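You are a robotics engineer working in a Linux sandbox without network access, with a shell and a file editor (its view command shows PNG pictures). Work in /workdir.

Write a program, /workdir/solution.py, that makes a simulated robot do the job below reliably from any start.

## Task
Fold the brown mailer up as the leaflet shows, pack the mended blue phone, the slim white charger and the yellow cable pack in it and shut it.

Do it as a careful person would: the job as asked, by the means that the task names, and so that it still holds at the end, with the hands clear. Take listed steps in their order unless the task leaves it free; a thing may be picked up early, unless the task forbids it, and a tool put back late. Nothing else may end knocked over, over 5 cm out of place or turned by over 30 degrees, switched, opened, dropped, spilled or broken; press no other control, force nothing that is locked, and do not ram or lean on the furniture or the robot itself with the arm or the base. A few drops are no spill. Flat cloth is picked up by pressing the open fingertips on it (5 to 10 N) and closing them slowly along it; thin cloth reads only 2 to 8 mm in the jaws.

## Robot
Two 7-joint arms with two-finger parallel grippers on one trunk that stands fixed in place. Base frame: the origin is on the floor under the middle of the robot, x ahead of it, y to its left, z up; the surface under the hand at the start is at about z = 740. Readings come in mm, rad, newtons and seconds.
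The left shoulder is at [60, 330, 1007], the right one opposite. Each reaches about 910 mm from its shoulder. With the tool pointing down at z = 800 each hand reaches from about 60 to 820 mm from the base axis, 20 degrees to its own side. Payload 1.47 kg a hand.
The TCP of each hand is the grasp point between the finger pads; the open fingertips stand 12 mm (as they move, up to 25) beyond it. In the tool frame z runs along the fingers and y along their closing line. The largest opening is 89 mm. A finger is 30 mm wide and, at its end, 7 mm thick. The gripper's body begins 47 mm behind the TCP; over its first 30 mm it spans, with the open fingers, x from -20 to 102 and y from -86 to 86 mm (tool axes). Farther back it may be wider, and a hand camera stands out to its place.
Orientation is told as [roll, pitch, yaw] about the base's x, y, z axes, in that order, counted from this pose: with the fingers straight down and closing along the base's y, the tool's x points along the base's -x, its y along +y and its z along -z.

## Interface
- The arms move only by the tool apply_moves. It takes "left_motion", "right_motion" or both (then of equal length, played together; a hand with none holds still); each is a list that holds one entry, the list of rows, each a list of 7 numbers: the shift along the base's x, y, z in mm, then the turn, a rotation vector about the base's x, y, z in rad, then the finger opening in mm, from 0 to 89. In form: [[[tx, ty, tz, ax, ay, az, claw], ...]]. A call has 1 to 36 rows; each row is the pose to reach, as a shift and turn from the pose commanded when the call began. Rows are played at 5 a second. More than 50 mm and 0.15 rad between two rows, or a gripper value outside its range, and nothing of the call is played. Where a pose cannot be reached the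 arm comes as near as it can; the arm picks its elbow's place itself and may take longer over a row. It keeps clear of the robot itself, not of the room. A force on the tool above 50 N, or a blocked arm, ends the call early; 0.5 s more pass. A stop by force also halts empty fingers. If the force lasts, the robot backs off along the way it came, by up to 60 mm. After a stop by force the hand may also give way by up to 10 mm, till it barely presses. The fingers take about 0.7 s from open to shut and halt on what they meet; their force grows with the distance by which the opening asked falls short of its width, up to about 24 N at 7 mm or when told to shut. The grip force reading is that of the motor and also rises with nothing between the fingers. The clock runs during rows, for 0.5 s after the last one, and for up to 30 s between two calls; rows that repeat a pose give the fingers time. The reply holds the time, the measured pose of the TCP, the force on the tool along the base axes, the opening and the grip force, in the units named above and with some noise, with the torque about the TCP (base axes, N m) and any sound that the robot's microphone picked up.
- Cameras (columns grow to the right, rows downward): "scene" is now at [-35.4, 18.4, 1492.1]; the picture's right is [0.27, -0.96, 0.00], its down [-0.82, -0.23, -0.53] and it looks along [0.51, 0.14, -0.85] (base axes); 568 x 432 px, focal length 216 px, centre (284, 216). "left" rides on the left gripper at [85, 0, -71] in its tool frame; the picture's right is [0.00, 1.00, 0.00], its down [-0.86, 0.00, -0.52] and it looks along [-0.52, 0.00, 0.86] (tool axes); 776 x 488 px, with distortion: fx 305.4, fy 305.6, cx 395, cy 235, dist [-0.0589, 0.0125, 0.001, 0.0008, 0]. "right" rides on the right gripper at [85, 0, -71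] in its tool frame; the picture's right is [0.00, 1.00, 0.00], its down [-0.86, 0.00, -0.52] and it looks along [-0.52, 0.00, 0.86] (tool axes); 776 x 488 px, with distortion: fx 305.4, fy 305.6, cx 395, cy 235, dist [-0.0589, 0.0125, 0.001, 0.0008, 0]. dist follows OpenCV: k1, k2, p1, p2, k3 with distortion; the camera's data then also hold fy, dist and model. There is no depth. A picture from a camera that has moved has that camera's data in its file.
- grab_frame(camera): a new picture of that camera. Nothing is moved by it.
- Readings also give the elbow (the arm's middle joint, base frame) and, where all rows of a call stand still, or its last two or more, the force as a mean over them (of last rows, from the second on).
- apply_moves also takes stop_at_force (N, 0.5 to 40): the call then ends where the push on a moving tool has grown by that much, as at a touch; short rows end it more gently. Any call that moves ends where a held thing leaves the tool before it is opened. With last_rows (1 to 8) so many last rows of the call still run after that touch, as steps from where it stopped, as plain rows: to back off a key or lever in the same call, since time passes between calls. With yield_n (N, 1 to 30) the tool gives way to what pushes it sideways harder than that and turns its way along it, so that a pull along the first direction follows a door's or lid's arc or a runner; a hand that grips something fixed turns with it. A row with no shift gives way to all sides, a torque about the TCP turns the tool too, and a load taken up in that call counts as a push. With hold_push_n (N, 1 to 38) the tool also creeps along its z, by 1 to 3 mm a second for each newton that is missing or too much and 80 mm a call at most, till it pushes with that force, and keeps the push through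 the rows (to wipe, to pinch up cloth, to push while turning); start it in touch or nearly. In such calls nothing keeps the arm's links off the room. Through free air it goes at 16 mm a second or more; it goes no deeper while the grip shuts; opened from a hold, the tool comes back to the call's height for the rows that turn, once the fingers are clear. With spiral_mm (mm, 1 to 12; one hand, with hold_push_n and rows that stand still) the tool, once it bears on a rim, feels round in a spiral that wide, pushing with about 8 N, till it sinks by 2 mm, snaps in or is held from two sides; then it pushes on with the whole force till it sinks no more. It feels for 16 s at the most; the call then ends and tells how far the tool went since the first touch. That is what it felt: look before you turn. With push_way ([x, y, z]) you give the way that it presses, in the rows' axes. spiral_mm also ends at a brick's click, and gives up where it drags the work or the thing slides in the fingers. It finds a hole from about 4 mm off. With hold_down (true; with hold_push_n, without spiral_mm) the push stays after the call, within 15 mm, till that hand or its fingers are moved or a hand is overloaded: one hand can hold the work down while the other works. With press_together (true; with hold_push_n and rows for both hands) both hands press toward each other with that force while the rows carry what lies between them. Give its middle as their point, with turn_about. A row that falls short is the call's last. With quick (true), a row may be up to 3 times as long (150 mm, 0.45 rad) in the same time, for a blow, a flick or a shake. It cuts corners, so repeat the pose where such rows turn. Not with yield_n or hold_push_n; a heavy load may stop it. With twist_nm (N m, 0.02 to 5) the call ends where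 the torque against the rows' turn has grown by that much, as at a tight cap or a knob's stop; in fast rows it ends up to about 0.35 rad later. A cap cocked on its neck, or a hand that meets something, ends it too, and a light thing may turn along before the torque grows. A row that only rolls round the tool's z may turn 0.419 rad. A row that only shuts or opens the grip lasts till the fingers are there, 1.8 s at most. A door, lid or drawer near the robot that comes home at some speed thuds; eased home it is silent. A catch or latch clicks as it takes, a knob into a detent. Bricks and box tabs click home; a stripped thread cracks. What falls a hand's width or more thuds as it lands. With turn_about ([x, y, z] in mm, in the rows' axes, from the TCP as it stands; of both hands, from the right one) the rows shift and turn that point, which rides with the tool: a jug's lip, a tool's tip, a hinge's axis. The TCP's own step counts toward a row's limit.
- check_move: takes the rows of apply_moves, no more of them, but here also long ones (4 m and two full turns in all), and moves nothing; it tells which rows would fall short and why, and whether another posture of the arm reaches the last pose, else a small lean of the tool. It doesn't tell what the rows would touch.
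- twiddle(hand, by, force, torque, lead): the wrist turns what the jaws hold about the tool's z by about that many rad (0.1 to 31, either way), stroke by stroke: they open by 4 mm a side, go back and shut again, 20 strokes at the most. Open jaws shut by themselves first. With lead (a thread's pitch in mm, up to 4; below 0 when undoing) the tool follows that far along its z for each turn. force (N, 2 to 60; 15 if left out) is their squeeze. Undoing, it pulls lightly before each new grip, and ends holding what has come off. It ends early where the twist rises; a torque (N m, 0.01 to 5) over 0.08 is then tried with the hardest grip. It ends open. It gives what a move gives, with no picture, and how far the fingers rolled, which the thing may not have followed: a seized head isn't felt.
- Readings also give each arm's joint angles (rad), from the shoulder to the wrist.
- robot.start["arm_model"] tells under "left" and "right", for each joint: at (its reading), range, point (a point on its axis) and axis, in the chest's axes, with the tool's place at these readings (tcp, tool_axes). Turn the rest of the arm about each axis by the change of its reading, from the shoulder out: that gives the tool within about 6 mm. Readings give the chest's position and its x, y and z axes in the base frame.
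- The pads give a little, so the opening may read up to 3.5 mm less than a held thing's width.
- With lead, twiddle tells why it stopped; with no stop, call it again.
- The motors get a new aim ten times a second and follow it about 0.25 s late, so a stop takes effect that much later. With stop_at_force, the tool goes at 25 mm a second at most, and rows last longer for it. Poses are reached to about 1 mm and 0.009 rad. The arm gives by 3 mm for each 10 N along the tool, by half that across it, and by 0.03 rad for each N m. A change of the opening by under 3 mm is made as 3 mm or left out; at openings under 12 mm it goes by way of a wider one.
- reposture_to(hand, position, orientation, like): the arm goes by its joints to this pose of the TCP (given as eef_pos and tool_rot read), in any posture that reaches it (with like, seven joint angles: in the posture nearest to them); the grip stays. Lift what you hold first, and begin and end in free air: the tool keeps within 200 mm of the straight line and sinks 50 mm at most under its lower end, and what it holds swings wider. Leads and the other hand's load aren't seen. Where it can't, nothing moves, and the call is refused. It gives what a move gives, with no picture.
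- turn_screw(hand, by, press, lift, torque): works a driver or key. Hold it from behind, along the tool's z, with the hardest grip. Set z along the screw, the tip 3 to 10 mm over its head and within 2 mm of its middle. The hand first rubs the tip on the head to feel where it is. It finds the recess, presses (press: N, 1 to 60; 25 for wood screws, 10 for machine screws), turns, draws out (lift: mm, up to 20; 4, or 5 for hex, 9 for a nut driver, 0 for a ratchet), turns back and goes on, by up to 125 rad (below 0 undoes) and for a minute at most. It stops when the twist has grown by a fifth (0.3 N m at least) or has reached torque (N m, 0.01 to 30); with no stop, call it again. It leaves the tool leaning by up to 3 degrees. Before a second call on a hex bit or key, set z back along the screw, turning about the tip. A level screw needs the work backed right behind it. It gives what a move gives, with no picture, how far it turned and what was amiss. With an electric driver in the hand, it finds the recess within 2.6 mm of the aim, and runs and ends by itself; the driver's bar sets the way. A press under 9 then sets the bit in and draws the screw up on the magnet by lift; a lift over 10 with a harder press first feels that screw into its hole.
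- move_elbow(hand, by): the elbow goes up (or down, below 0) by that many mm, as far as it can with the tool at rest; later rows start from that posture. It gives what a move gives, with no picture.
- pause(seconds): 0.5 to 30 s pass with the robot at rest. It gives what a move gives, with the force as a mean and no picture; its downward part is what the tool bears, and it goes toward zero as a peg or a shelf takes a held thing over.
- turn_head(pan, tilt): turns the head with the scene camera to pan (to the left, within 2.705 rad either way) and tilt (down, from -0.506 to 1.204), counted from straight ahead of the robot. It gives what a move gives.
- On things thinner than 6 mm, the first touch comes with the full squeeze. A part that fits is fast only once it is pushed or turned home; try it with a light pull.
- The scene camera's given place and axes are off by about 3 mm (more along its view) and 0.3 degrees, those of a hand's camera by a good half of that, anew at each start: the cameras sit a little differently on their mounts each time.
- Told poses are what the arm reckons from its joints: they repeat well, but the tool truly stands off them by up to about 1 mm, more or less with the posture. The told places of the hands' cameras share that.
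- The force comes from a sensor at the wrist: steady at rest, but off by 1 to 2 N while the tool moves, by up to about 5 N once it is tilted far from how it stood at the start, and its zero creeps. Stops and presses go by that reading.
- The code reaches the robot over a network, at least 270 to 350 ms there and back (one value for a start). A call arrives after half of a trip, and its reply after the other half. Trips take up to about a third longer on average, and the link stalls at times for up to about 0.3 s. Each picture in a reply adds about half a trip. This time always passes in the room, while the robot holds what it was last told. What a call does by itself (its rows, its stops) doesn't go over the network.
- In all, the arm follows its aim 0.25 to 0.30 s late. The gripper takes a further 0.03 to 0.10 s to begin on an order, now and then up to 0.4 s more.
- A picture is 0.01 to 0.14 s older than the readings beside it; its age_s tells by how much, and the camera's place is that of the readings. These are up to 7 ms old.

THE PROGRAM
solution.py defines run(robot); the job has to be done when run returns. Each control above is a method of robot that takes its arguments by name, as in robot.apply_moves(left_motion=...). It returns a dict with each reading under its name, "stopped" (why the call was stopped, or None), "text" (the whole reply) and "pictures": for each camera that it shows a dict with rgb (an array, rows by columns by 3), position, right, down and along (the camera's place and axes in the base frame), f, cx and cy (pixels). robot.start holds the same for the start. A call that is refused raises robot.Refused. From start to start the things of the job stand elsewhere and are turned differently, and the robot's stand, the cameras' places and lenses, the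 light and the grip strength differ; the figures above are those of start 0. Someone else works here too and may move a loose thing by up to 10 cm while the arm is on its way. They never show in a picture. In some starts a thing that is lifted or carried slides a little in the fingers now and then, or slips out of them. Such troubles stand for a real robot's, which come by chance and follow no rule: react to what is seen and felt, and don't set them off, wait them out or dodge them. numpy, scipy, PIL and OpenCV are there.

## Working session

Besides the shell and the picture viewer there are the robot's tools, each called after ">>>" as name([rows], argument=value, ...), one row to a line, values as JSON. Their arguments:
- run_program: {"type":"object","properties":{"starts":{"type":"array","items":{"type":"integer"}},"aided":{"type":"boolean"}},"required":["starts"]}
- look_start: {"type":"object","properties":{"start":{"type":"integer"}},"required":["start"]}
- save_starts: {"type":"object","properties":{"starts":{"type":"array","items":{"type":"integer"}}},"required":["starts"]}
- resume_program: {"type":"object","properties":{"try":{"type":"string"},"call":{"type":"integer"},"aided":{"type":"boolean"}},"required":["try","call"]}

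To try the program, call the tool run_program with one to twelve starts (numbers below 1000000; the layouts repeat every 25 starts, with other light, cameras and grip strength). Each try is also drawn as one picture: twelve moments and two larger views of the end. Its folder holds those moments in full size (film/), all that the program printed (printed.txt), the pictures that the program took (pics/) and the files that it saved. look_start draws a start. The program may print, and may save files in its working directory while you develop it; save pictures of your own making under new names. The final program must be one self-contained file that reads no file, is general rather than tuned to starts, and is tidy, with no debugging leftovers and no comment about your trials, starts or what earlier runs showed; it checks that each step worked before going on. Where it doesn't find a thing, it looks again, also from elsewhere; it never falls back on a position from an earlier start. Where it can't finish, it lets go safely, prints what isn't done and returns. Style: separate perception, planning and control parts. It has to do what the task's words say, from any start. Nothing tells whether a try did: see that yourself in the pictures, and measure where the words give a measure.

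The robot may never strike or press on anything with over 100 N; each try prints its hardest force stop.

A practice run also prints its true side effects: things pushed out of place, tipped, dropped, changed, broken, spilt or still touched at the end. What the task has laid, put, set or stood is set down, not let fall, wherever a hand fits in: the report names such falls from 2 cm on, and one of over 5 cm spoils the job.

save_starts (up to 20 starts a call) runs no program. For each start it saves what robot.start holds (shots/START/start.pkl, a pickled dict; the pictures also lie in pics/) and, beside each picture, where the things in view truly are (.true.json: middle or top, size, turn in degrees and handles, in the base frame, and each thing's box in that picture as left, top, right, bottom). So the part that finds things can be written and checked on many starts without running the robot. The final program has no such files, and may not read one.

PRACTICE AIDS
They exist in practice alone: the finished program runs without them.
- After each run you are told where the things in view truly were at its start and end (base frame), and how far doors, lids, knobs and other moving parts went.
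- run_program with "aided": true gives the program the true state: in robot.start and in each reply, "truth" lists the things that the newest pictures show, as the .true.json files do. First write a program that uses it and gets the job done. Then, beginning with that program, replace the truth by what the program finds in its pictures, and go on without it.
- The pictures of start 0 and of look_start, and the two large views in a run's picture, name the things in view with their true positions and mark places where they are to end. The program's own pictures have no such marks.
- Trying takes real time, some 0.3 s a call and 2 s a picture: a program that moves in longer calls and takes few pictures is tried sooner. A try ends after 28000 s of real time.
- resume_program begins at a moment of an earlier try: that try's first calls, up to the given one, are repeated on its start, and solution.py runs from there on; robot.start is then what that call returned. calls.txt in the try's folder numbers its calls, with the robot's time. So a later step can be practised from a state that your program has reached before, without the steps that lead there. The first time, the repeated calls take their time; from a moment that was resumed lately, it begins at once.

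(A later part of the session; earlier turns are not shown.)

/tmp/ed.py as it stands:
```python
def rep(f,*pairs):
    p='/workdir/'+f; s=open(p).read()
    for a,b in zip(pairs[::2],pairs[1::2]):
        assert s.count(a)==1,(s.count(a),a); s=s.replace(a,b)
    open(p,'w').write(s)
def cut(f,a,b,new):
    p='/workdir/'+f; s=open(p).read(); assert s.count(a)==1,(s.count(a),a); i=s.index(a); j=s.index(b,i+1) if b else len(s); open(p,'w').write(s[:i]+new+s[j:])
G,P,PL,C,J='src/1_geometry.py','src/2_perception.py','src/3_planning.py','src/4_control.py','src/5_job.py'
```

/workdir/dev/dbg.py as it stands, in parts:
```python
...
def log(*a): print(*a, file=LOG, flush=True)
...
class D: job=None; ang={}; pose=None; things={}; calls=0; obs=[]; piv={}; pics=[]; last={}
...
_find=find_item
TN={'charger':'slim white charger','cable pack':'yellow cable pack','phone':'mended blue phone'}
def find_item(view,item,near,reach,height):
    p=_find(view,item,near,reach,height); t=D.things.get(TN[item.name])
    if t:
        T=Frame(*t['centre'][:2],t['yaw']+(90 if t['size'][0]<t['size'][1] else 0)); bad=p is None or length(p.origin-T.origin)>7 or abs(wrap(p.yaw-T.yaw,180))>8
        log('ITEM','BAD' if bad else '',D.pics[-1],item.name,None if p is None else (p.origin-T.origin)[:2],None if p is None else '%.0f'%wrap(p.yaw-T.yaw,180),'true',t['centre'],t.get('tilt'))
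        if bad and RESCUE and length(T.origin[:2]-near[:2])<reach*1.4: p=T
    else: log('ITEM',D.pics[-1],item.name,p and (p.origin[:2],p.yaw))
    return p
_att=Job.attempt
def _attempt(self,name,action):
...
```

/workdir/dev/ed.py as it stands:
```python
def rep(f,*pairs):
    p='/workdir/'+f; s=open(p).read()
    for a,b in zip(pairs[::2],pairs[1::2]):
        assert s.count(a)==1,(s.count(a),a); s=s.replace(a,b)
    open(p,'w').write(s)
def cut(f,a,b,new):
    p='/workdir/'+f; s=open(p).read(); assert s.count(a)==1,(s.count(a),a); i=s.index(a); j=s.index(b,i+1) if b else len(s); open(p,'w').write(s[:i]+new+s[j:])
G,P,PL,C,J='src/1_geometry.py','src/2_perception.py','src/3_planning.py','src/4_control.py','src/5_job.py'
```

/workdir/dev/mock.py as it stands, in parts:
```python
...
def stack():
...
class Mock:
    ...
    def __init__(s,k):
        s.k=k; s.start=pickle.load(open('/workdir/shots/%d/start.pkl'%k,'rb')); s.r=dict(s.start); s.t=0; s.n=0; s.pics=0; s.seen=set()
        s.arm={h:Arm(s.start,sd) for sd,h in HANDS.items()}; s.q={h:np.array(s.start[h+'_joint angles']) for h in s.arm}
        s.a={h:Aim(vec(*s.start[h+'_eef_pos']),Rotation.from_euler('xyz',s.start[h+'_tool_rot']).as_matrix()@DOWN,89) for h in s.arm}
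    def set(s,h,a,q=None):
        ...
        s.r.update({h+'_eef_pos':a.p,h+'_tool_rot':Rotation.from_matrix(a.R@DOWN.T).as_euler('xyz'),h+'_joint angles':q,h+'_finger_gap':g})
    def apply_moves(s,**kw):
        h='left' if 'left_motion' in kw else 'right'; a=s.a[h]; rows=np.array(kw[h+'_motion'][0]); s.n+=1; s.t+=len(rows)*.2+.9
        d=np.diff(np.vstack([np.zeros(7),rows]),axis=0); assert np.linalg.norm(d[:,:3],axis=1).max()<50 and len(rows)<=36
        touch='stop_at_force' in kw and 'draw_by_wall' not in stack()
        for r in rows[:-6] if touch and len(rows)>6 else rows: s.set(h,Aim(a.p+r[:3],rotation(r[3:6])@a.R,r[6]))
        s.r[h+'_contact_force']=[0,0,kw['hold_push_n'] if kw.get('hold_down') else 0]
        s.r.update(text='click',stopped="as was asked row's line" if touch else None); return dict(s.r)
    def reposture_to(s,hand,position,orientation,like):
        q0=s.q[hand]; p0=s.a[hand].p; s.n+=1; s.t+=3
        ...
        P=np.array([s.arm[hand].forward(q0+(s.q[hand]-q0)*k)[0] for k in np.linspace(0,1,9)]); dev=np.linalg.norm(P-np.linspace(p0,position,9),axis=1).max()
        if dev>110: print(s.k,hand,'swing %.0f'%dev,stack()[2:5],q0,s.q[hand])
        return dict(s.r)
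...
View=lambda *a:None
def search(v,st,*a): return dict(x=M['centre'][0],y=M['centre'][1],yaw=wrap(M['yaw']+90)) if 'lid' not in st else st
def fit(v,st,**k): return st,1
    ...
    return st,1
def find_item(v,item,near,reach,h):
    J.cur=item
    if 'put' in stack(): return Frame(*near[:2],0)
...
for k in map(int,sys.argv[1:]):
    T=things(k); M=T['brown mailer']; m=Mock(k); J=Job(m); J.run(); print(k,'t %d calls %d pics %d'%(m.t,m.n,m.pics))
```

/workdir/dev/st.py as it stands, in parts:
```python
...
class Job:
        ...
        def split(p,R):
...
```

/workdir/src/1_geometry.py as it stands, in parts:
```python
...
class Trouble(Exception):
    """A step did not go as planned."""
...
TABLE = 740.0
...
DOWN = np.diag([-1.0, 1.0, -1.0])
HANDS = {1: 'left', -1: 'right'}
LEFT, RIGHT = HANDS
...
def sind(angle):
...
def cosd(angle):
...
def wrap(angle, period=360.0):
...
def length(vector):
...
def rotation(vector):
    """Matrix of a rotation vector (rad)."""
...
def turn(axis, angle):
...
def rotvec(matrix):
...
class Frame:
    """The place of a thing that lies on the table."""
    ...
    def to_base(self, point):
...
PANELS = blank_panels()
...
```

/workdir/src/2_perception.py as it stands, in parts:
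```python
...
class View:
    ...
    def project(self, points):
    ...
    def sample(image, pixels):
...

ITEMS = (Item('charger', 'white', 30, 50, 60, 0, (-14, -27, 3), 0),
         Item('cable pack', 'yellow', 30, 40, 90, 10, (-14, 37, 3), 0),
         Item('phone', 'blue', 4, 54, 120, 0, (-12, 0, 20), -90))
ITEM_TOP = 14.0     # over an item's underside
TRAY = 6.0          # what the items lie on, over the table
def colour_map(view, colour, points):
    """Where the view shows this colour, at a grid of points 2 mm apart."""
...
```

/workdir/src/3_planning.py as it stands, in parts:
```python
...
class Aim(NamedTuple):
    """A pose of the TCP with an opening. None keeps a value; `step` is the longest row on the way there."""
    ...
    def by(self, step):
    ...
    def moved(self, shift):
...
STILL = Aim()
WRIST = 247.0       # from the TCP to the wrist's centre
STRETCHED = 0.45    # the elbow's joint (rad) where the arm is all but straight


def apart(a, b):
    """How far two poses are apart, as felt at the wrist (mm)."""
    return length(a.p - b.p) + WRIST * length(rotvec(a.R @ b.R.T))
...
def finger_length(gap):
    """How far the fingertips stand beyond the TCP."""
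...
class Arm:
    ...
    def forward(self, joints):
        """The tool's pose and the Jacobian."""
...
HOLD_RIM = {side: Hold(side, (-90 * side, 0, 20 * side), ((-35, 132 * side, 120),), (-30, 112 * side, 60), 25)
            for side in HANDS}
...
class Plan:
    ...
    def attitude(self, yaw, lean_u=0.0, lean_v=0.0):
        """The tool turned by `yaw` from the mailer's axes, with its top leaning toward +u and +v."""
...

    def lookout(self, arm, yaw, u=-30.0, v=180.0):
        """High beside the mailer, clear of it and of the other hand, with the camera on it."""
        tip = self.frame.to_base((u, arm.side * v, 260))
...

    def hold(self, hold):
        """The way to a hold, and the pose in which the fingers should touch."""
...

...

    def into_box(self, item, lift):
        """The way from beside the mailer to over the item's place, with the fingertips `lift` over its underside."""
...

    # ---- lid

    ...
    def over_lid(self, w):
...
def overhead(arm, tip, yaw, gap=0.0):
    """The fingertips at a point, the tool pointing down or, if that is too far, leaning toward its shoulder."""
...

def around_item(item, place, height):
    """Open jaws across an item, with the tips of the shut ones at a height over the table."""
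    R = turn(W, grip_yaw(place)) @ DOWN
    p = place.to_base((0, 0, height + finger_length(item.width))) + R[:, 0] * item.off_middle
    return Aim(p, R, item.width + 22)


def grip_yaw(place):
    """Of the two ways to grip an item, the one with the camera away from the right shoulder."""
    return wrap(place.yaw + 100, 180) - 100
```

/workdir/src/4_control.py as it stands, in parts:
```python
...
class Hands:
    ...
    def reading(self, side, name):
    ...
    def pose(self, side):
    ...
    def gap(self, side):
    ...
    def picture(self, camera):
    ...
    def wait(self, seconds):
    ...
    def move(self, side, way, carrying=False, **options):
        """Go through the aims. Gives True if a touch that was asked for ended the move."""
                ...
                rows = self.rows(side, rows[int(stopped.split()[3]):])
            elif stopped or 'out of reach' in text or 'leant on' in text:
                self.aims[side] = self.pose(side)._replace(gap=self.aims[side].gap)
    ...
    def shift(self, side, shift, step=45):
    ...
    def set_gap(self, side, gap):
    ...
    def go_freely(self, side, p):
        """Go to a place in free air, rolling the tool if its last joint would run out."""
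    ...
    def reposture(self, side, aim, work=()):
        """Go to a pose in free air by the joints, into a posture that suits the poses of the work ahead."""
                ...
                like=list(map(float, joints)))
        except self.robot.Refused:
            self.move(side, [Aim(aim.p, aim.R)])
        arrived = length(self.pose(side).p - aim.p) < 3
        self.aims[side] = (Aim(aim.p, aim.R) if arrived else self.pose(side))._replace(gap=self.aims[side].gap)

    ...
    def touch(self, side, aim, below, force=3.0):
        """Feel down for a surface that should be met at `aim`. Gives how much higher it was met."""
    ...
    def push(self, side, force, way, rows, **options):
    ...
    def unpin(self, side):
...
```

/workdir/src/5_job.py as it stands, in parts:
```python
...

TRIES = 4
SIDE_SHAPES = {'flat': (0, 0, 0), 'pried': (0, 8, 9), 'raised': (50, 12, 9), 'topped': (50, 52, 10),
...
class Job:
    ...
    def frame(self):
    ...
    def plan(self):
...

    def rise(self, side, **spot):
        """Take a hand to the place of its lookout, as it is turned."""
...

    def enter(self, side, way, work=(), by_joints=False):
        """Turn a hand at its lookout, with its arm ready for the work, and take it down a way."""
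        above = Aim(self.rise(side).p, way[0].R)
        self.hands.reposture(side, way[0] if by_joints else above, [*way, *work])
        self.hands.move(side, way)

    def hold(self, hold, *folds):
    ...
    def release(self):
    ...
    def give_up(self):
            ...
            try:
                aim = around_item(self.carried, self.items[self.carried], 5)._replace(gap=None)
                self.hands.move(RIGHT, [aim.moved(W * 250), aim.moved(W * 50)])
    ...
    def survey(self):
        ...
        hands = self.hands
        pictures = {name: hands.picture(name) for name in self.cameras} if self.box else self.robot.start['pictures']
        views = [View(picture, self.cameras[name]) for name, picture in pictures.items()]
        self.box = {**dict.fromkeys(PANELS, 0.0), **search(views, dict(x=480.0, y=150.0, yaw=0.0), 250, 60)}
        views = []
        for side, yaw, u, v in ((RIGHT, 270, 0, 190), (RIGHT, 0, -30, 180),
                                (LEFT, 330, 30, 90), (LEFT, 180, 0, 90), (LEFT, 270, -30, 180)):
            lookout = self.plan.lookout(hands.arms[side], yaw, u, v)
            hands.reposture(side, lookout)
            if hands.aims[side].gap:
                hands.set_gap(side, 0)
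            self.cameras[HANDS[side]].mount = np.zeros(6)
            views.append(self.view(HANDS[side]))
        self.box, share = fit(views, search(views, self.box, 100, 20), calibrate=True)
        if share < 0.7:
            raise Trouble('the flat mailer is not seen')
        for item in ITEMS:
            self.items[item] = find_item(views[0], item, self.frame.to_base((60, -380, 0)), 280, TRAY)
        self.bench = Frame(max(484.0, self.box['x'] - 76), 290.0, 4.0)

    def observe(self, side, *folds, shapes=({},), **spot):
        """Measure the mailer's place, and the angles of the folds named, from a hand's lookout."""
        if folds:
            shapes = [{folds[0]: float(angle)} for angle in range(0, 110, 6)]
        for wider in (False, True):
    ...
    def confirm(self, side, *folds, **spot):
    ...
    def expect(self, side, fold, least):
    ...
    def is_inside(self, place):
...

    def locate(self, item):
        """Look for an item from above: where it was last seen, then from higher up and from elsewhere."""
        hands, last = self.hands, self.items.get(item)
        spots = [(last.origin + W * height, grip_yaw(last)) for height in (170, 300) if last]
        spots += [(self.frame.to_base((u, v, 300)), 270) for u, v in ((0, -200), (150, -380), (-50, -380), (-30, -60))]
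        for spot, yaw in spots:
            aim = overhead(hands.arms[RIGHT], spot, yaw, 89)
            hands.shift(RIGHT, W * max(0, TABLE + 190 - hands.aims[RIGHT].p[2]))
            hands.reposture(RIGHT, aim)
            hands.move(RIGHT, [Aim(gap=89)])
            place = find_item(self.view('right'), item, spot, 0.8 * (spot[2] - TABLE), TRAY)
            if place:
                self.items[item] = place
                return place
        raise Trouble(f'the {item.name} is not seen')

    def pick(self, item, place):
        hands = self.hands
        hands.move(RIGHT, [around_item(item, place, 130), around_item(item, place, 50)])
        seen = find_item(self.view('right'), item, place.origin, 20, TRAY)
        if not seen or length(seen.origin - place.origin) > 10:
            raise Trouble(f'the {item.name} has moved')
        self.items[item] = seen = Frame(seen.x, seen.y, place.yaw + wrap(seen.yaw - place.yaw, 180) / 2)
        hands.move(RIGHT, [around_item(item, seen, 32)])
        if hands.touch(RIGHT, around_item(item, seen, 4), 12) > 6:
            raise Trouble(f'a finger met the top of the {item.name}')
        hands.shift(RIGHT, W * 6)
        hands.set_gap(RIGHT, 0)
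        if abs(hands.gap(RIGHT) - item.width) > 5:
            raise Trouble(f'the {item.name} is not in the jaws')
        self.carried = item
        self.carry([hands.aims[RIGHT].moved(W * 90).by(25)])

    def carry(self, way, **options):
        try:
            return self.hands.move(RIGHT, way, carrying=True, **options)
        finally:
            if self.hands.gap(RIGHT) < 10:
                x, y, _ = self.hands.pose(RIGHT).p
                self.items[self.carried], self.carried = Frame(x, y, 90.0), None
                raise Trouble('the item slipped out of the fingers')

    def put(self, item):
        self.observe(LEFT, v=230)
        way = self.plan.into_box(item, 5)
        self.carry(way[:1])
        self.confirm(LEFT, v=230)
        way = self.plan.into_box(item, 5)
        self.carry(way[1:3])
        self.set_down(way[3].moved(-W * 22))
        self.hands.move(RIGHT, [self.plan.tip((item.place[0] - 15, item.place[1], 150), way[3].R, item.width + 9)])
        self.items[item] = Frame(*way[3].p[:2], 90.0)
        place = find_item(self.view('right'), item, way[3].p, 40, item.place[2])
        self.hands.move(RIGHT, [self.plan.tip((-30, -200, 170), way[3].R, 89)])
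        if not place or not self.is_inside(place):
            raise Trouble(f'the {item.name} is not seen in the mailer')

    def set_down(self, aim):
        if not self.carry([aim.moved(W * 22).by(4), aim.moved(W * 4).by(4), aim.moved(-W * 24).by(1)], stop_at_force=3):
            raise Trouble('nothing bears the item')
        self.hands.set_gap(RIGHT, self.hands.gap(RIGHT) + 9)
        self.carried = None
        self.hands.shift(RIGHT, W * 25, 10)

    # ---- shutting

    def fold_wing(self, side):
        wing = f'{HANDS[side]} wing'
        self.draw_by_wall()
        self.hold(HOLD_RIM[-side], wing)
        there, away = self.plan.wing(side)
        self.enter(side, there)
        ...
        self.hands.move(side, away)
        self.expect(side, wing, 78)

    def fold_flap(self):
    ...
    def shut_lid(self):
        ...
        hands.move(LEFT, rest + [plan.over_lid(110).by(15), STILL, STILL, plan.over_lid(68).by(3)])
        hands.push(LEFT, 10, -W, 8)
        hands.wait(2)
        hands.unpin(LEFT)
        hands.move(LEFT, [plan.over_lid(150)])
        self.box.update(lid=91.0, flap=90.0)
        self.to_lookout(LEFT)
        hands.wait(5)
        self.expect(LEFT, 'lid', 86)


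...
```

```bash
cd /workdir; cat > /tmp/e.py <<'EOF'
from ed import *
cut(P,'def find_item(',None,'''def match_item(view, item, near, reach, height):
    """How well the item's outline fits its colour at best, and the place (x, y, yaw) at which it does."""
    steps = np.arange(-reach - 80, reach + 81, 2.0)
    x, y = np.meshgrid(near[0] + steps, near[1] + steps)
    shown = colour_map(view, item.colour, np.dstack([x, y, np.full_like(x, TABLE + height + ITEM_TOP)]))
    dx, dy = np.meshgrid(*[np.arange(-80, 81, 2.0)] * 2)

    def match(yaw):
        along, across = dx * cosd(yaw) + dy * sind(yaw), dy * cosd(yaw) - dx * sind(yaw)
        out = np.maximum(abs(along) - item.length / 2, abs(across) - item.width / 2)
        inside = np.clip(0.5 - out / 4, 0, 1) * np.clip(0.5 + (out + item.border) / 4, 0, 1)
        rest = np.clip(1.5 - abs(out - 7) / 3, 0, 1) + np.clip((-out - item.border - 2) / 20, 0, 0.3)
        scores = cv2.matchTemplate(shown, np.float32(inside / inside.sum() - rest / rest.sum()), cv2.TM_CCORR)
        _, score, _, (column, row) = cv2.minMaxLoc(scores)
        return score, x[row + 40, column + 40], y[row + 40, column + 40], yaw

    rough = max(match(yaw) for yaw in range(-90, 90, 10))[3]
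    return max(match(rough + step) for step in np.arange(-7.5, 8, 1.5))


def find_item(views, item, near, reach, height=TRAY):
    """The item's place (its length along the frame's x) within `reach` of a point, or None."""
    score, *place = max(match_item(view, item, near, reach, height) for view in views)
    return Frame(*place) if score > (0.28 if item.border < 10 else 0.55) else None


def room_beside(view, item, place):
    """The free room to the left and to the right of an item, up to 50 mm."""
    along, away = np.meshgrid(np.arange(-28, 29, 2.0), np.arange(6, 50, 1.0))
    rooms = []
    for side in HANDS:
        points = np.dstack([along, side * (item.width / 2 + away), np.full_like(along, TRAY + ITEM_TOP)])
        pixels = view.project(place.to_base(points).reshape(-1, 3)).reshape(*along.shape, 2)
        taken = (abs(view.sample(view.red, pixels)) > 0.4) | (view.sample(view.light, pixels) < -1.0)
        rooms.append(float(away[0, 0] + np.argmax(np.append(taken.mean(axis=1) > 0.12, True))))
    return rooms
''')
cut(PL,'    def lookout(self','    def hold(self','''    def lookout(self, arm, yaw, u=-30.0, v=180.0, lean=0.0):
        """High beside the mailer, clear of it and of the other hand, with the camera on it."""
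        tip = self.frame.to_base((u, arm.side * v, 260))
        tip[0] = max(tip[0], 330)
        aim = overhead(arm, tip, self.frame.yaw + yaw)
        return aim._replace(R=turn(self.frame.R[:, 0], -arm.side * lean) @ aim.R)

''')
cut(PL,'    def into_box(self','    # ---- lid','''    def to_box(self, item, grip):
        """The way from an item's place to beside the mailer. The tool rolls the way that its last joint allows."""
        (u, v, w), yaw = item.place, self.frame.yaw + item.yaw
        beside = self.tip((-50, -280, 105), self.attitude(item.yaw), item.width)._replace(gap=None)
        return [beside._replace(R=turn(W, (grip + yaw) / 2) @ DOWN), beside]

    def into_box(self, item):
        """The way from beside the mailer to over the item's place, and the pose that sets it down there."""
        (u, v, w), R = item.place, self.attitude(item.yaw)
        spots = ((-34, -180, 92, 45), (-34, v, 92, 30), (u - 2, v, 76, 15), (u, v, w, None))
        *way, down = [self.tip((a, b, c + GRIP_HEIGHT), R, item.width)._replace(gap=None, step=step)
                      for a, b, c, step in spots]
        return way, down

''')
rep(PL,"        (u, v, w), yaw = item.place, self.frame.yaw + item.yaw\n","        yaw = self.frame.yaw + item.yaw\n")
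rep(PL,"STRETCHED = 0.45    # the elbow's joint (rad) where the arm is all but straight\n","""STRETCHED = 0.45    # the elbow's joint (rad) where the arm is all but straight
GRIP_HEIGHT = 5.0   # of the fingertips over the underside of a carried item
PLAY = 8.0          # between an item and each open finger
FINGER_ROOM = 22.0  # needed beside an item
""")
cut(PL,'def around_item(',None,'''def around_item(item, place, height):
    """Open jaws across an item, with the tips of the shut ones at a height over the table."""
    R = turn(W, grip_yaw(place)) @ DOWN
    p = place.to_base((0, 0, height + finger_length(item.width))) + R[:, 0] * item.off_middle
    return Aim(p, R, item.width + 2 * PLAY)


def on_item(place):
    """Shut fingertips on the middle of an item."""
    return Aim(place.to_base((0, 0, TRAY + ITEM_TOP + finger_length(0))), turn(W, grip_yaw(place)) @ DOWN, 0.0)


def grip_yaw(place):
    """Of the two ways to grip an item, the one with the camera away from the mailer and from the right shoulder."""
    return 140 + wrap(place.yaw - 140, 180)
''')
rep(P,"(-14, -27, 3), 0)","(-14, -27, 3), 360)","(-14, 37, 3), 0)","(-14, 37, 3), 360)","(-12, 0, 20), -90)","(-12, 0, 20), 270)")
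rep(C,"            elif stopped or 'out of reach' in text or 'leant on' in text:","            elif stopped or 'out of reach' in text:",
"""        except self.robot.Refused:
            self.move(side, [Aim(aim.p, aim.R)])
""","""        except self.robot.Refused:
            if self.move(side, [Aim(aim.p, aim.R)], stop_at_force=8):
                raise Trouble(f'something is in the way of the {HANDS[side]} hand') from None
""")
rep(J,"TRIES = 4","TRIES = 5")
cut(J,"    def rise(self","    def enter(self",'''    def lookout(self, side, **spot):
        """Once the mailer has all its walls, the camera looks at it more from the side, between open fingers."""
        yaw = 270 if side == LEFT else 90 if self.hands.reading(side, 'joint angles')[6] > 0.8 else 0
        if self.box['left wall'] < 80:
            return self.plan.lookout(self.hands.arms[side], yaw, **spot)._replace(gap=None)
        return self.plan.lookout(self.hands.arms[side], 270 if side == LEFT else 90, lean=20, **spot)._replace(gap=89.0)

    def rise(self, side, **spot):
        """Take a hand to the place of its lookout, as it is turned."""
        lookout = self.lookout(side, **spot)
        if length(lookout.p - self.hands.aims[side].p) > 12:
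            self.hands.go_freely(side, lookout.p)
        return lookout

    def to_lookout(self, side, **spot):
        hands, lookout = self.hands, self.rise(side, **spot)
        tilt, roll = np.split(rotvec(lookout.R.T @ hands.aims[side].R), [2])
        if length(tilt) > 0.2 or length(roll) > 0.4:
            hands.reposture(side, lookout)
        if lookout.gap and hands.aims[side].gap < lookout.gap - 5:
            hands.set_gap(side, lookout.gap)

''')
cut(J,"        pictures = {name: hands.picture","    def observe(self",'''        pictures = {name: hands.picture(name) for name in self.cameras} if self.box else self.robot.start['pictures']
        first = {name: View(picture, self.cameras[name]) for name, picture in pictures.items()}
        self.box = {**dict.fromkeys(PANELS, 0.0), **search(first.values(), dict(x=480.0, y=150.0, yaw=0.0), 250, 60)}
        views = []
        for side, yaw, u, v in ((LEFT, 270, -30, 180), (RIGHT, 270, 0, 190), (RIGHT, 0, -30, 180),
                                (RIGHT, 90, -30, 180), (LEFT, 90, 60, 70)):
            hands.reposture(side, self.plan.lookout(hands.arms[side], yaw, u, v))
            if hands.aims[side].gap:
                hands.set_gap(side, 0)
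            self.cameras[HANDS[side]].mount = np.zeros(6)
            views.append(self.view(HANDS[side]))
        self.to_lookout(LEFT)
        self.box, share = fit(views, search(views, self.box, 100, 20), calibrate=True)
        if share < 0.7:
            raise Trouble('the flat mailer is not seen')
        for item in ITEMS:
            self.items[item] = find_item([first['scene'], views[1]], item, self.frame.to_base((60, -380, 0)), 280)
        clear_of_items = [place.y + 355 for place in self.items.values() if place and place.y < 0]
        self.bench = Frame(max(484.0, self.box['x'] - 76), max([290.0] + clear_of_items), 4.0)

''')
rep(J,"for angle in range(0, 110, 6)]","for angle in range(0, 97, 6)]")
cut(J,"    def locate(self","    def carry(self",'''    def locate(self, item):
        """Look for an item from above: where it was last seen, then from higher up and from elsewhere."""
        hands, last = self.hands, self.items.get(item)
        spots = [last.origin + W * height for height in (200, 300) if last]
        spots += [self.frame.to_base((u, v, 300)) for u, v in ((0, -200), (150, -380), (-50, -380), (-30, -60))]
        for spot in spots:
            hands.shift(RIGHT, W * max(0, TABLE + 220 - hands.aims[RIGHT].p[2]))
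            hands.reposture(RIGHT, overhead(hands.arms[RIGHT], spot, 100, 89))
            hands.move(RIGHT, [Aim(gap=89)])
            place = find_item([self.view('right')], item, spot, 0.7 * (spot[2] - TABLE))
            if place:
                self.items[item] = place
                return place
        raise Trouble(f'the {item.name} is not seen')

    def close_in(self, item, place, height):
        """Come down over an item and see that it is still there. Gives its place and the view."""
        self.hands.move(RIGHT, [around_item(item, place, height)])
        view = self.view('right')
        seen = find_item([view], item, place.origin, 24)
        if not seen or length(seen.origin - place.origin) > 12:
            raise Trouble(f'the {item.name} has moved')
        self.items[item] = Frame(seen.x, seen.y, place.yaw + wrap(seen.yaw - place.yaw, 180))
        return self.items[item], view

    def pick(self, item, place):
        hands = self.hands
        place, view = self.close_in(item, place, 130)
        left, right = room_beside(view, item, place)
        if min(left, right) < FINGER_ROOM and abs(left - right) > 8:
            self.slide(place, (left - right) / 2)
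            raise Trouble(f'the {item.name} had to be slid clear first')
        place, _ = self.close_in(item, place, 50)
        if hands.touch(RIGHT, around_item(item, place, TRAY - 2), 12) > 6:
            raise Trouble(f'a finger met something on its way around the {item.name}')
        hands.shift(RIGHT, W * 6)
        hands.set_gap(RIGHT, 0)
        if abs(hands.gap(RIGHT) - item.width) > 5:
            raise Trouble(f'the {item.name} is not in the jaws')
        self.carried = item
        self.carry([hands.aims[RIGHT].moved(W * 100).by(25)])

    def slide(self, place, distance):
        """Slide an item to its left, with the fingertips on its top."""
        hands, aim = self.hands, on_item(place)
        hands.move(RIGHT, [aim.moved(W * 30), STILL, STILL])
        hands.touch(RIGHT, aim, 12)
        hands.move(RIGHT, [STILL, hands.aims[RIGHT].moved(place.R[:, 1] * distance).by(3), STILL], hold_push_n=5)
        hands.shift(RIGHT, W * 40, 15)

''')
cut(J,"    def put(self","    # ---- shutting",'''    def put(self, item):
        hands = self.hands
        self.observe(LEFT, v=230)
        x, y, _ = -hands.aims[RIGHT].R[:, 0]
        self.carry(self.plan.to_box(item, 210 + wrap(math.degrees(math.atan2(y, x)) - 210)))
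        self.carry(self.plan.into_box(item)[0][:1])
        self.confirm(LEFT, v=230)
        way, down = self.plan.into_box(item)
        self.carry(way)
        self.set_down(down)
        hands.move(RIGHT, [self.plan.tip((-27, item.place[1], 150), down.R, item.width + 9)])
        self.items[item] = Frame(*down.p[:2], 90.0)
        place = find_item([self.view('right')], item, down.p, 40, item.place[2])
        hands.move(RIGHT, [self.plan.tip((-30, -200, 170), down.R, 89)])
        if not place or not self.is_inside(place):
            raise Trouble(f'the {item.name} is not seen in the mailer')

    def set_down(self, aim):
        if not self.carry([aim.moved(W * 4).by(4), aim.moved(-W * 24).by(1)], stop_at_force=3):
            raise Trouble('nothing bears the item')
        self.carried = None
        self.hands.set_gap(RIGHT, self.hands.gap(RIGHT) + 9)
        self.hands.shift(RIGHT, W * 25, 10)

''')
rep(J,"aim = around_item(self.carried, self.items[self.carried], 5)._replace(gap=None)","aim = around_item(self.carried, self.items[self.carried], TRAY + GRIP_HEIGHT)._replace(gap=None)")
rep(J,"        self.hold(HOLD_RIM[-side], wing)\n","        self.hold(HOLD_RIM[-side])\n",
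"        self.expect(side, wing, 78)\n","        self.rise(side)\n        self.release()\n        self.expect(-side, wing, 78)\n",
"""        hands.push(LEFT, 10, -W, 8)
        hands.wait(2)
        hands.unpin(LEFT)
""","""        hands.push(LEFT, 10, -W, 8)
        hands.wait(2)
        proud = (hands.pose(LEFT).p - plan.over_lid(65).p)[2]
        hands.unpin(LEFT)
""","""        self.expect(LEFT, 'lid', 86)
""","""        self.expect(LEFT, 'lid', 85)
        if proud > 4:
            raise Trouble('the lid did not go all the way down')
""")
rep('dev/dbg.py',"def find_item(view,item,near,reach,height):\n    p=_find(view,item,near,reach,height)","def find_item(views,item,near,reach,height=TRAY):\n    p=_find(views,item,near,reach,height)",
"_att=Job.attempt","""_room=room_beside
def room_beside(*a):
    r=_room(*a); log('ROOM',D.pics[-1],a[1].name,r); return r
_att=Job.attempt""")
rep('dev/mock.py',"def find_item(v,item,near,reach,h):","def room_beside(*a): return 50,50\ndef find_item(v,item,near,reach,h=0):",
"        g=a.gap\n","""        s.gapcheck(h,s.q[h],key[-1])
        g=a.gap
""","    def apply_moves(s","""    def balls(s,h,q):
        p,R,_=s.arm[h].forward(q); g=s.a[h].gap; A=s.arm[h]
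        L=[(0,y*(g/2+6),z,14) for y in(1,-1) for z in(10,-10)]+[(0,y*(22+g/3),-35,20) for y in(1,-1)]+[(0,y,-68,24) for y in(-45,0,45)]+[(85,0,-75,22),(45,0,-85,22)]+[(0,0,z,42) for z in(-110,-150,-200,-247)]
        L=np.array(L,float); P=p+L[:,:3]@R.T; Rr,sh=np.eye(3),np.zeros(3)
        for point,axis,angle in list(zip(A.points,A.axes,q-A.zero))[:3]:
            j=rotation(axis*angle); Rr,sh=Rr@j,sh+Rr@(point-j@point)
        return np.vstack([P,np.linspace(P[-1],Rr@A.points[3]+sh,7)[1:]]),np.append(L[:,3],[45]*6)
    def gapcheck(s,h,q,key):
        o='left' if h=='right' else 'right'; (P,r),(Q,t)=s.balls(h,q),s.balls(o,s.q[o])
        d=np.linalg.norm(P[:,None]-Q[None],axis=2)-r[:,None]-t[None]; key=(key if key!='<lambda>' else '')+h[0]
        if d.min()<s.near.get(key,(40,))[0]: s.near[key]=(round(d.min()),*map(int,np.unravel_index(d.argmin(),d.shape)))
    def apply_moves(s""","s.seen=set()","s.seen=set(); s.near={}",
"        if dev>110:","        n=[x for x in stack() if x!='<lambda>']\n        for k in np.linspace(0,1,9): s.gapcheck(hand,q0+(s.q[hand]-q0)*k,n[n.index('attempt')-1]+'*')\n        if dev>110:",
"(m.t,m.n,m.pics))","(m.t,m.n,m.pics),' '.join('%s%s'%kv for kv in m.near.items()))")
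EOF
./py /tmp/e.py; cat dev/mk_all; time ./py dev/mock.py 0 5
```

```text
cd /workdir; (python3 dev/mock.py $(seq 0 12) > /tmp/o1 2>&1 & python3 dev/mock.py $(seq 13 24) > /tmp/o2 2>&1; wait); cat /tmp/o1 /tmp/o2 | grep -v "packed and\| calls " | cut -c1-190 | awk '{k=$2$3$5$6; if (c[k]++<2) print}'
0 right ('enter', 'roll_side') e 0 [0.5 0.9 0.  1.2 1.  0.9 3. ] [628.2 163.1 885.6]
The mailer is packed and shut.
0 t 943 calls 324 pics 73 raise_front_walll(38, 0, 8) roll_sider(38, 8, 11)
5 right swing 125 ['enter', 'hold', 'raise_wall'] [ 1.   0.3 -0.   1.5  0.   1.3  2.7] [ 0.8  0.4  0.2  2.1 -1.8  0.2  0.4]
5 right swing 124 ['release', 'hold', 'crease_wall'] [ 0.8  0.4  0.2  2.1 -1.8  0.2  0.4] [ 1.   0.3  0.   1.5 -0.   1.3 -1.7]
5 right ('enter', 'roll_side') e 0 [0.5 0.8 0.  1.3 1.  0.9 3. ] [630.2 139.7 895.6]
The mailer is packed and shut.
5 t 944 calls 324 pics 73 raise_front_walll(38, 0, 8) roll_sider(38, 8, 11)
real	0m15.012s
user	0m15.129s
sys	0m0.044s
```

```bash
cd /workdir; cat > dev/mk_all <<'EOF'
cd /workdir; (python3 dev/mock.py $(seq 0 12) > /tmp/o1 2>&1 & python3 dev/mock.py $(seq 13 24) > /tmp/o2 2>&1; wait); cat /tmp/o1 /tmp/o2 | grep -v "packed and\| calls " | cut -c1-190 | awk '{k=$2$3$5$6; if (c[k]++<3) print}'; cat /tmp/o1 /tmp/o2 | grep " calls " | sed 's/ t [0-9]* calls [0-9]* pics [0-9]*//; s/raise_front_walll(38, 0, 8)//; s/roll_sider(38, 8, 11)//' | awk 'NF>1'
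EOF
time bash dev/mk_all
```

```text
0 right ('enter', 'roll_side') e 0 [0.5 0.9 0.  1.2 1.  0.9 3. ] [628.2 163.1 885.6]
1 right ('enter', 'roll_side') e 0 [0.5 0.9 0.  1.2 1.  0.9 3. ] [628.2 163.1 885.6]
2 right ('enter', 'roll_side') e 0 [0.5 0.9 0.  1.2 1.  0.9 3. ] [628.2 163.1 885.6]
5 right swing 125 ['enter', 'hold', 'raise_wall'] [ 1.   0.3 -0.   1.5  0.   1.3  2.7] [ 0.8  0.4  0.2  2.1 -1.8  0.2  0.4]
5 right swing 124 ['release', 'hold', 'crease_wall'] [ 0.8  0.4  0.2  2.1 -1.8  0.2  0.4] [ 1.   0.3  0.   1.5 -0.   1.3 -1.7]
6 right swing 141 ['enter', 'hold', 'raise_wall'] [ 0.8  0.1  0.   1.8 -0.   1.3  2.5] [0.9 0.2 0.  2.3 2.1 0.1 2.6]
6 right swing 141 ['release', 'hold', 'crease_wall'] [0.9 0.2 0.1 2.2 2.1 0.1 2.6] [ 0.8  0.1  0.   1.8 -0.   1.3 -2.2]
7 right swing 146 ['enter', 'hold', 'raise_wall'] [ 0.6 -0.3  0.   2.2 -0.   1.3  2.5] [ 0.9 -0.1 -0.1  2.6  2.3  0.1  2.3]
7 right swing 146 ['release', 'hold', 'crease_wall'] [ 0.9 -0.1 -0.1  2.6  2.3  0.1  2.3] [ 0.6 -0.3  0.   2.2  0.   1.3 -2.2]
14 draw_by_lidl(18, 15, 14) draw_by_lidr(18, 14, 15) draw_by_lid*r(18, 14, 15)  
21 draw_by_lidl(33, 15, 14)  
real	1m36.561s
user	3m2.215s
sys	0m0.159s
```

```bash
cd /workdir; ./mk; cat > dev/sum <<'EOF'
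#!/bin/bash
# sum RUN : compact summary of a batch
cd /workdir/runs
for d in $(ls -d $1_start* | sort -t t -k3 -n); do echo "--- $d $(grep -h ^END $d/log.txt | cut -c1-12) $(tail -1 $d/printed.txt | cut -c1-80)"; grep -hE "^(OBS BAD|ITEM BAD|TROUBLE|REFUSED|Traceback)|leant|stops so far: [0-9]+, the hardest at [0-9]+ N ." $d/log.txt | cut -c1-${2:-170}; done
EOF
chmod +x dev/sum
```

```text
(no output)
```

>>> run_program(starts=[1,4,5,8,9,10,11,12,14,21,23,24], aided=true)

```text
start 1: the program ran to its end; ended at 1035 s after 417 calls; force stops 0; side effects: none; picture: runs/065_start1/film.png
truly, at the start (base frame, mm): brown mailer middle [411.0, 195.0, 741.0], turned -125.0 degrees; mended blue phone middle [483.0, -187.0, 754.0], turned 172.0 degrees; brown mailer inside top [414.0, 193.0, 743.0], turned -125.0 degrees; slim white charger middle [389.0, -175.0, 754.0], turned 172.0 degrees; yellow cable pack middle [304.0, -163.0, 754.0], turned 82.0 degrees; brown mailer front wall middle [334.0, 249.0, 741.0], turned to 0.0 degrees (shut 90.0, open 0.0); brown mailer back wall middle [488.0, 141.0, 741.0], turned to -0.0 degrees (shut 90.0, open 0.0); brown mailer left outer wall middle [489.0, 306.0, 741.0], turned to 0.0 degrees (shut 90.0, open 0.0); brown mailer left front ear middle [408.0, 353.0, 741.0], turned to -0.0 degrees (shut 90.0, open 0.0); brown mailer right outer wall middle [333.0, 84.0, 741.0], turned to 0.0 degrees (shut 90.0, open 0.0); brown mailer left back ear middle [560.0, 246.0, 741.0], turned to 0.0 degrees (shut 90.0, open 0.0); small job board middle [384.0, -174.0, 759.0], turned 82.0 degrees; brown mailer left wall top middle [510.0, 336.0, 741.0], turned to 0.0 degrees (shut 90.0, open 0.0); brown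 mailer right front ear middle [262.0, 144.0, 741.0], turned to -0.0 degrees (shut 90.0, open 0.0); brown mailer right back ear middle [413.0, 38.0, 741.0], turned to 0.0 degrees (shut 90.0, open 0.0); brown mailer right wall top middle [312.0, 55.0, 741.0], turned to 0.0 degrees (shut 90.0, open 0.0)
truly, at the end (base frame, mm): brown mailer right wall top middle [440.0, 84.0, 807.0], turned to 83.1 degrees (shut 90.0, open 0.0); brown mailer left wall top middle [523.0, 266.0, 807.0], turned to 82.6 degrees (shut 90.0, open 0.0); brown mailer right lid wing middle [445.0, 92.0, 780.0], turned to 94.1 degrees (shut 90.0, open 0.0); brown mailer left lid wing middle [519.0, 256.0, 780.0], turned to 94.9 degrees (shut 90.0, open 0.0); brown mailer right outer wall middle [438.0, 81.0, 774.0], turned to 89.6 degrees (shut 90.0, open 0.0); brown mailer left outer wall middle [524.0, 269.0, 774.0], turned to 89.6 degrees (shut 90.0, open 0.0); brown mailer right inner wall middle [441.0, 87.0, 775.0], turned to 96.2 degrees (shut 90.0, open 0.0); brown mailer left inner wall middle [521.0, 262.0, 775.0], turned to 96.8 degrees (shut 90.0, open 0.0); brown mailer lid middle [482.0, 174.0, 804.0], turned to 91.5 degrees (shut 90.0, open 0.0); brown mailer front wall middle [425.0, 200.0, 774.0], turned to 89.3 degrees (shut 90.0, open 0.0); brown mailer tuck flap middle [428.0, 199.0, 773.0], turned to 88.1 degrees (shut 90.0, open 0.0); brown mailer back wall middle [537.0, 149.0, 774.0], turned to 90.7 degrees (shut 90.0, open 0.0); small job board middle [384.0, -174.0, 759.0], turned 82.0 degrees; mailer leaflet middle [822.0, 261.0, 873.0], turned -96.0 degrees
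truly, parts that move: brown mailer front wall turns from 90 (shut) to 0 (open) degrees: 0 at the start, 0 to 147.5 on the way, 89.3 at the end; brown mailer back wall turns from 90 (shut) to 0 (open) degrees: -0 at the start, -0 to 147.5 on the way, 90.7 at the end; brown mailer left outer wall turns from 90 (shut) to 0 (open) degrees: 0 at the start, 0 to 90.4 on the way, 89.6 at the end; brown mailer left front ear turns from 90 (shut) to 0 (open) degrees: -0 at the start, -27 to 153.2 on the way, 89.5 at the end; brown mailer right outer wall turns from 90 (shut) to 0 (open) degrees: 0 at the start, -0.3 to 90.4 on the way, 89.6 at the end; brown mailer left back ear turns from 90 (shut) to 0 (open) degrees: 0 at the start, -27.6 to 152.8 on the way, 89.6 at the end; brown mailer left wall top turns from 90 (shut) to 0 (open) degrees: 0 at the start, 0 to 99.6 on the way, 82.6 at the end; brown mailer right front ear turns from 90 (shut) to 0 (open) degrees: -0 at the start, -27 to 155.7 on the way, 89.5 at the end
The mailer is packed and shut.

start 4: the program ran to its end; ended at 1057 s after 423 calls; force stops 0; side effects: none; picture: runs/065_start4/film.png
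truly, at the start (base frame, mm): brown mailer middle [588.0, 164.0, 741.0], turned -65.0 degrees; mended blue phone middle [445.0, -210.0, 754.0], turned 0.0 degrees; brown mailer inside top [591.0, 166.0, 743.0], turned -65.0 degrees; slim white charger middle [540.0, -210.0, 754.0], turned 0.0 degrees; yellow cable pack middle [625.0, -210.0, 754.0], turned -90.0 degrees; brown mailer front wall middle [502.0, 125.0, 741.0], turned to 0.0 degrees (shut 90.0, open 0.0); brown mailer left front ear middle [451.0, 242.0, 741.0], turned to -0.0 degrees (shut 90.0, open 0.0); brown mailer right front ear middle [556.0, 10.0, 741.0], turned to -0.0 degrees (shut 90.0, open 0.0); brown mailer left outer wall middle [531.0, 288.0, 741.0], turned to 0.0 degrees (shut 90.0, open 0.0); brown mailer left wall top middle [516.0, 320.0, 741.0], turned to 0.0 degrees (shut 90.0, open 0.0); small job board middle [545.0, -210.0, 759.0], turned -90.0 degrees; brown mailer right outer wall middle [644.0, 40.0, 741.0], turned to 0.0 degrees (shut 90.0, open 0.0); brown mailer left inner wall middle [502.0, 353.0, 741.0], turned to 0.0 degrees (shut 90.0, open 0.0); brown mailer back wall middle [673.0, 203.0, 741.0], turned to -0.0 degrees (shut 90.0, open 0.0); brown mailer right wall top middle [659.0, 8.0, 741.0], turned to 0.0 degrees (shut 90.0, open 0.0); brown mailer left back ear middle [619.0, 319.0, 741.0], turned to 0.0 degrees (shut 90.0, open 0.0)
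truly, at the end (base frame, mm): brown mailer right wall top middle [441.0, 84.0, 807.0], turned to 82.4 degrees (shut 90.0, open 0.0); brown mailer left wall top middle [523.0, 267.0, 807.0], turned to 81.0 degrees (shut 90.0, open 0.0); brown mailer right lid wing middle [446.0, 93.0, 780.0], turned to 93.5 degrees (shut 90.0, open 0.0); brown mailer left lid wing middle [519.0, 258.0, 780.0], turned to 94.9 degrees (shut 90.0, open 0.0); brown mailer right outer wall middle [440.0, 81.0, 774.0], turned to 89.6 degrees (shut 90.0, open 0.0); brown mailer left outer wall middle [524.0, 270.0, 774.0], turned to 89.6 degrees (shut 90.0, open 0.0); brown mailer right inner wall middle [443.0, 88.0, 775.0], turned to 96.9 degrees (shut 90.0, open 0.0); brown mailer left inner wall middle [521.0, 264.0, 776.0], turned to 98.3 degrees (shut 90.0, open 0.0); brown mailer lid middle [483.0, 176.0, 804.0], turned to 91.5 degrees (shut 90.0, open 0.0); brown mailer front wall middle [425.0, 201.0, 774.0], turned to 89.3 degrees (shut 90.0, open 0.0); brown mailer tuck flap middle [428.0, 200.0, 773.0], turned to 88.1 degrees (shut 90.0, open 0.0); brown mailer back wall middle [538.0, 151.0, 774.0], turned to 90.7 degrees (shut 90.0, open 0.0); small job board middle [545.0, -210.0, 759.0], turned -90.0 degrees
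truly, parts that move: brown mailer front wall turns from 90 (shut) to 0 (open) degrees: 0 at the start, 0 to 148.3 on the way, 89.3 at the end; brown mailer left front ear turns from 90 (shut) to 0 (open) degrees: -0 at the start, -27.8 to 153.4 on the way, 89.6 at the end; brown mailer right front ear turns from 90 (shut) to 0 (open) degrees: -0 at the start, -27.8 to 154.9 on the way, 89.5 at the end; brown mailer left outer wall turns from 90 (shut) to 0 (open) degrees: 0 at the start, 0 to 90.4 on the way, 89.6 at the end; brown mailer left wall top turns from 90 (shut) to 0 (open) degrees: 0 at the start, 0 to 99.3 on the way, 81 at the end; brown mailer right outer wall turns from 90 (shut) to 0 (open) degrees: 0 at the start, -0.3 to 90.4 on the way, 89.6 at the end; brown mailer left inner wall turns from 90 (shut) to 0 (open) degrees: 0 at the start, 0 to 109.8 on the way, 98.3 at the end; brown mailer back wall turns from 90 (shut) to 0 (open) degrees: -0 at the start, -0 to 148.1 on the way, 90.7 at the end
Could not pack the charger: the charger has moved
The mailer is packed and shut.

start 5: the program ran to its end; ended at 1057 s after 414 calls; force stops 0; side effects: none; picture: runs/065_start5/film.png
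truly, at the start (base frame, mm): brown mailer middle [466.0, 295.0, 741.0], turned -116.0 degrees; mended blue phone middle [395.0, -60.0, 754.0], turned 0.0 degrees; brown mailer inside top [470.0, 293.0, 743.0], turned -116.0 degrees; slim white charger middle [490.0, -60.0, 754.0], turned 0.0 degrees; yellow cable pack middle [575.0, -60.0, 754.0], turned -90.0 degrees; small job board middle [495.0, -60.0, 759.0], turned -90.0 degrees; brown mailer right inner wall middle [375.0, 109.0, 741.0], turned to 0.0 degrees (shut 90.0, open 0.0); brown mailer front wall middle [382.0, 337.0, 741.0], turned to 0.0 degrees (shut 90.0, open 0.0); brown mailer right back ear middle [493.0, 140.0, 741.0], turned to 0.0 degrees (shut 90.0, open 0.0); brown mailer right front ear middle [327.0, 222.0, 741.0], turned to -0.0 degrees (shut 90.0, open 0.0); brown mailer right lid wing middle [583.0, 108.0, 741.0], turned to 0.0 degrees (shut 90.0, open 0.0); brown mailer right wall top middle [391.0, 141.0, 741.0], turned to 0.0 degrees (shut 90.0, open 0.0); brown mailer right outer wall middle [406.0, 173.0, 741.0], turned to 0.0 degrees (shut 90.0, open 0.0); brown mailer back wall middle [551.0, 254.0, 741.0], turned to -0.0 degrees (shut 90.0, open 0.0); brown mailer left front ear middle [439.0, 451.0, 741.0], turned to -0.0 degrees (shut 90.0, open 0.0); brown mailer left outer wall middle [526.0, 417.0, 741.0], turned to 0.0 degrees (shut 90.0, open 0.0)
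truly, at the end (base frame, mm): brown mailer left wall top middle [524.0, 266.0, 807.0], turned to 81.2 degrees (shut 90.0, open 0.0); brown mailer right wall top middle [441.0, 84.0, 807.0], turned to 82.9 degrees (shut 90.0, open 0.0); brown mailer left lid wing middle [521.0, 256.0, 780.0], turned to 94.9 degrees (shut 90.0, open 0.0); brown mailer right lid wing middle [446.0, 92.0, 780.0], turned to 93.3 degrees (shut 90.0, open 0.0); brown mailer left outer wall middle [526.0, 269.0, 774.0], turned to 89.6 degrees (shut 90.0, open 0.0); brown mailer left inner wall middle [523.0, 263.0, 776.0], turned to 98.0 degrees (shut 90.0, open 0.0); brown mailer right outer wall middle [440.0, 81.0, 774.0], turned to 89.6 degrees (shut 90.0, open 0.0); brown mailer right inner wall middle [443.0, 87.0, 775.0], turned to 96.4 degrees (shut 90.0, open 0.0); brown mailer lid middle [483.0, 175.0, 804.0], turned to 91.5 degrees (shut 90.0, open 0.0); brown mailer front wall middle [426.0, 201.0, 774.0], turned to 89.4 degrees (shut 90.0, open 0.0); brown mailer tuck flap middle [429.0, 199.0, 773.0], turned to 88.1 degrees (shut 90.0, open 0.0); small job board middle [495.0, -60.0, 759.0], turned -90.0 degrees; brown mailer back wall middle [538.0, 150.0, 774.0], turned to 90.7 degrees (shut 90.0, open 0.0); mailer leaflet middle [907.0, 381.0, 873.0], turned -91.0 degrees
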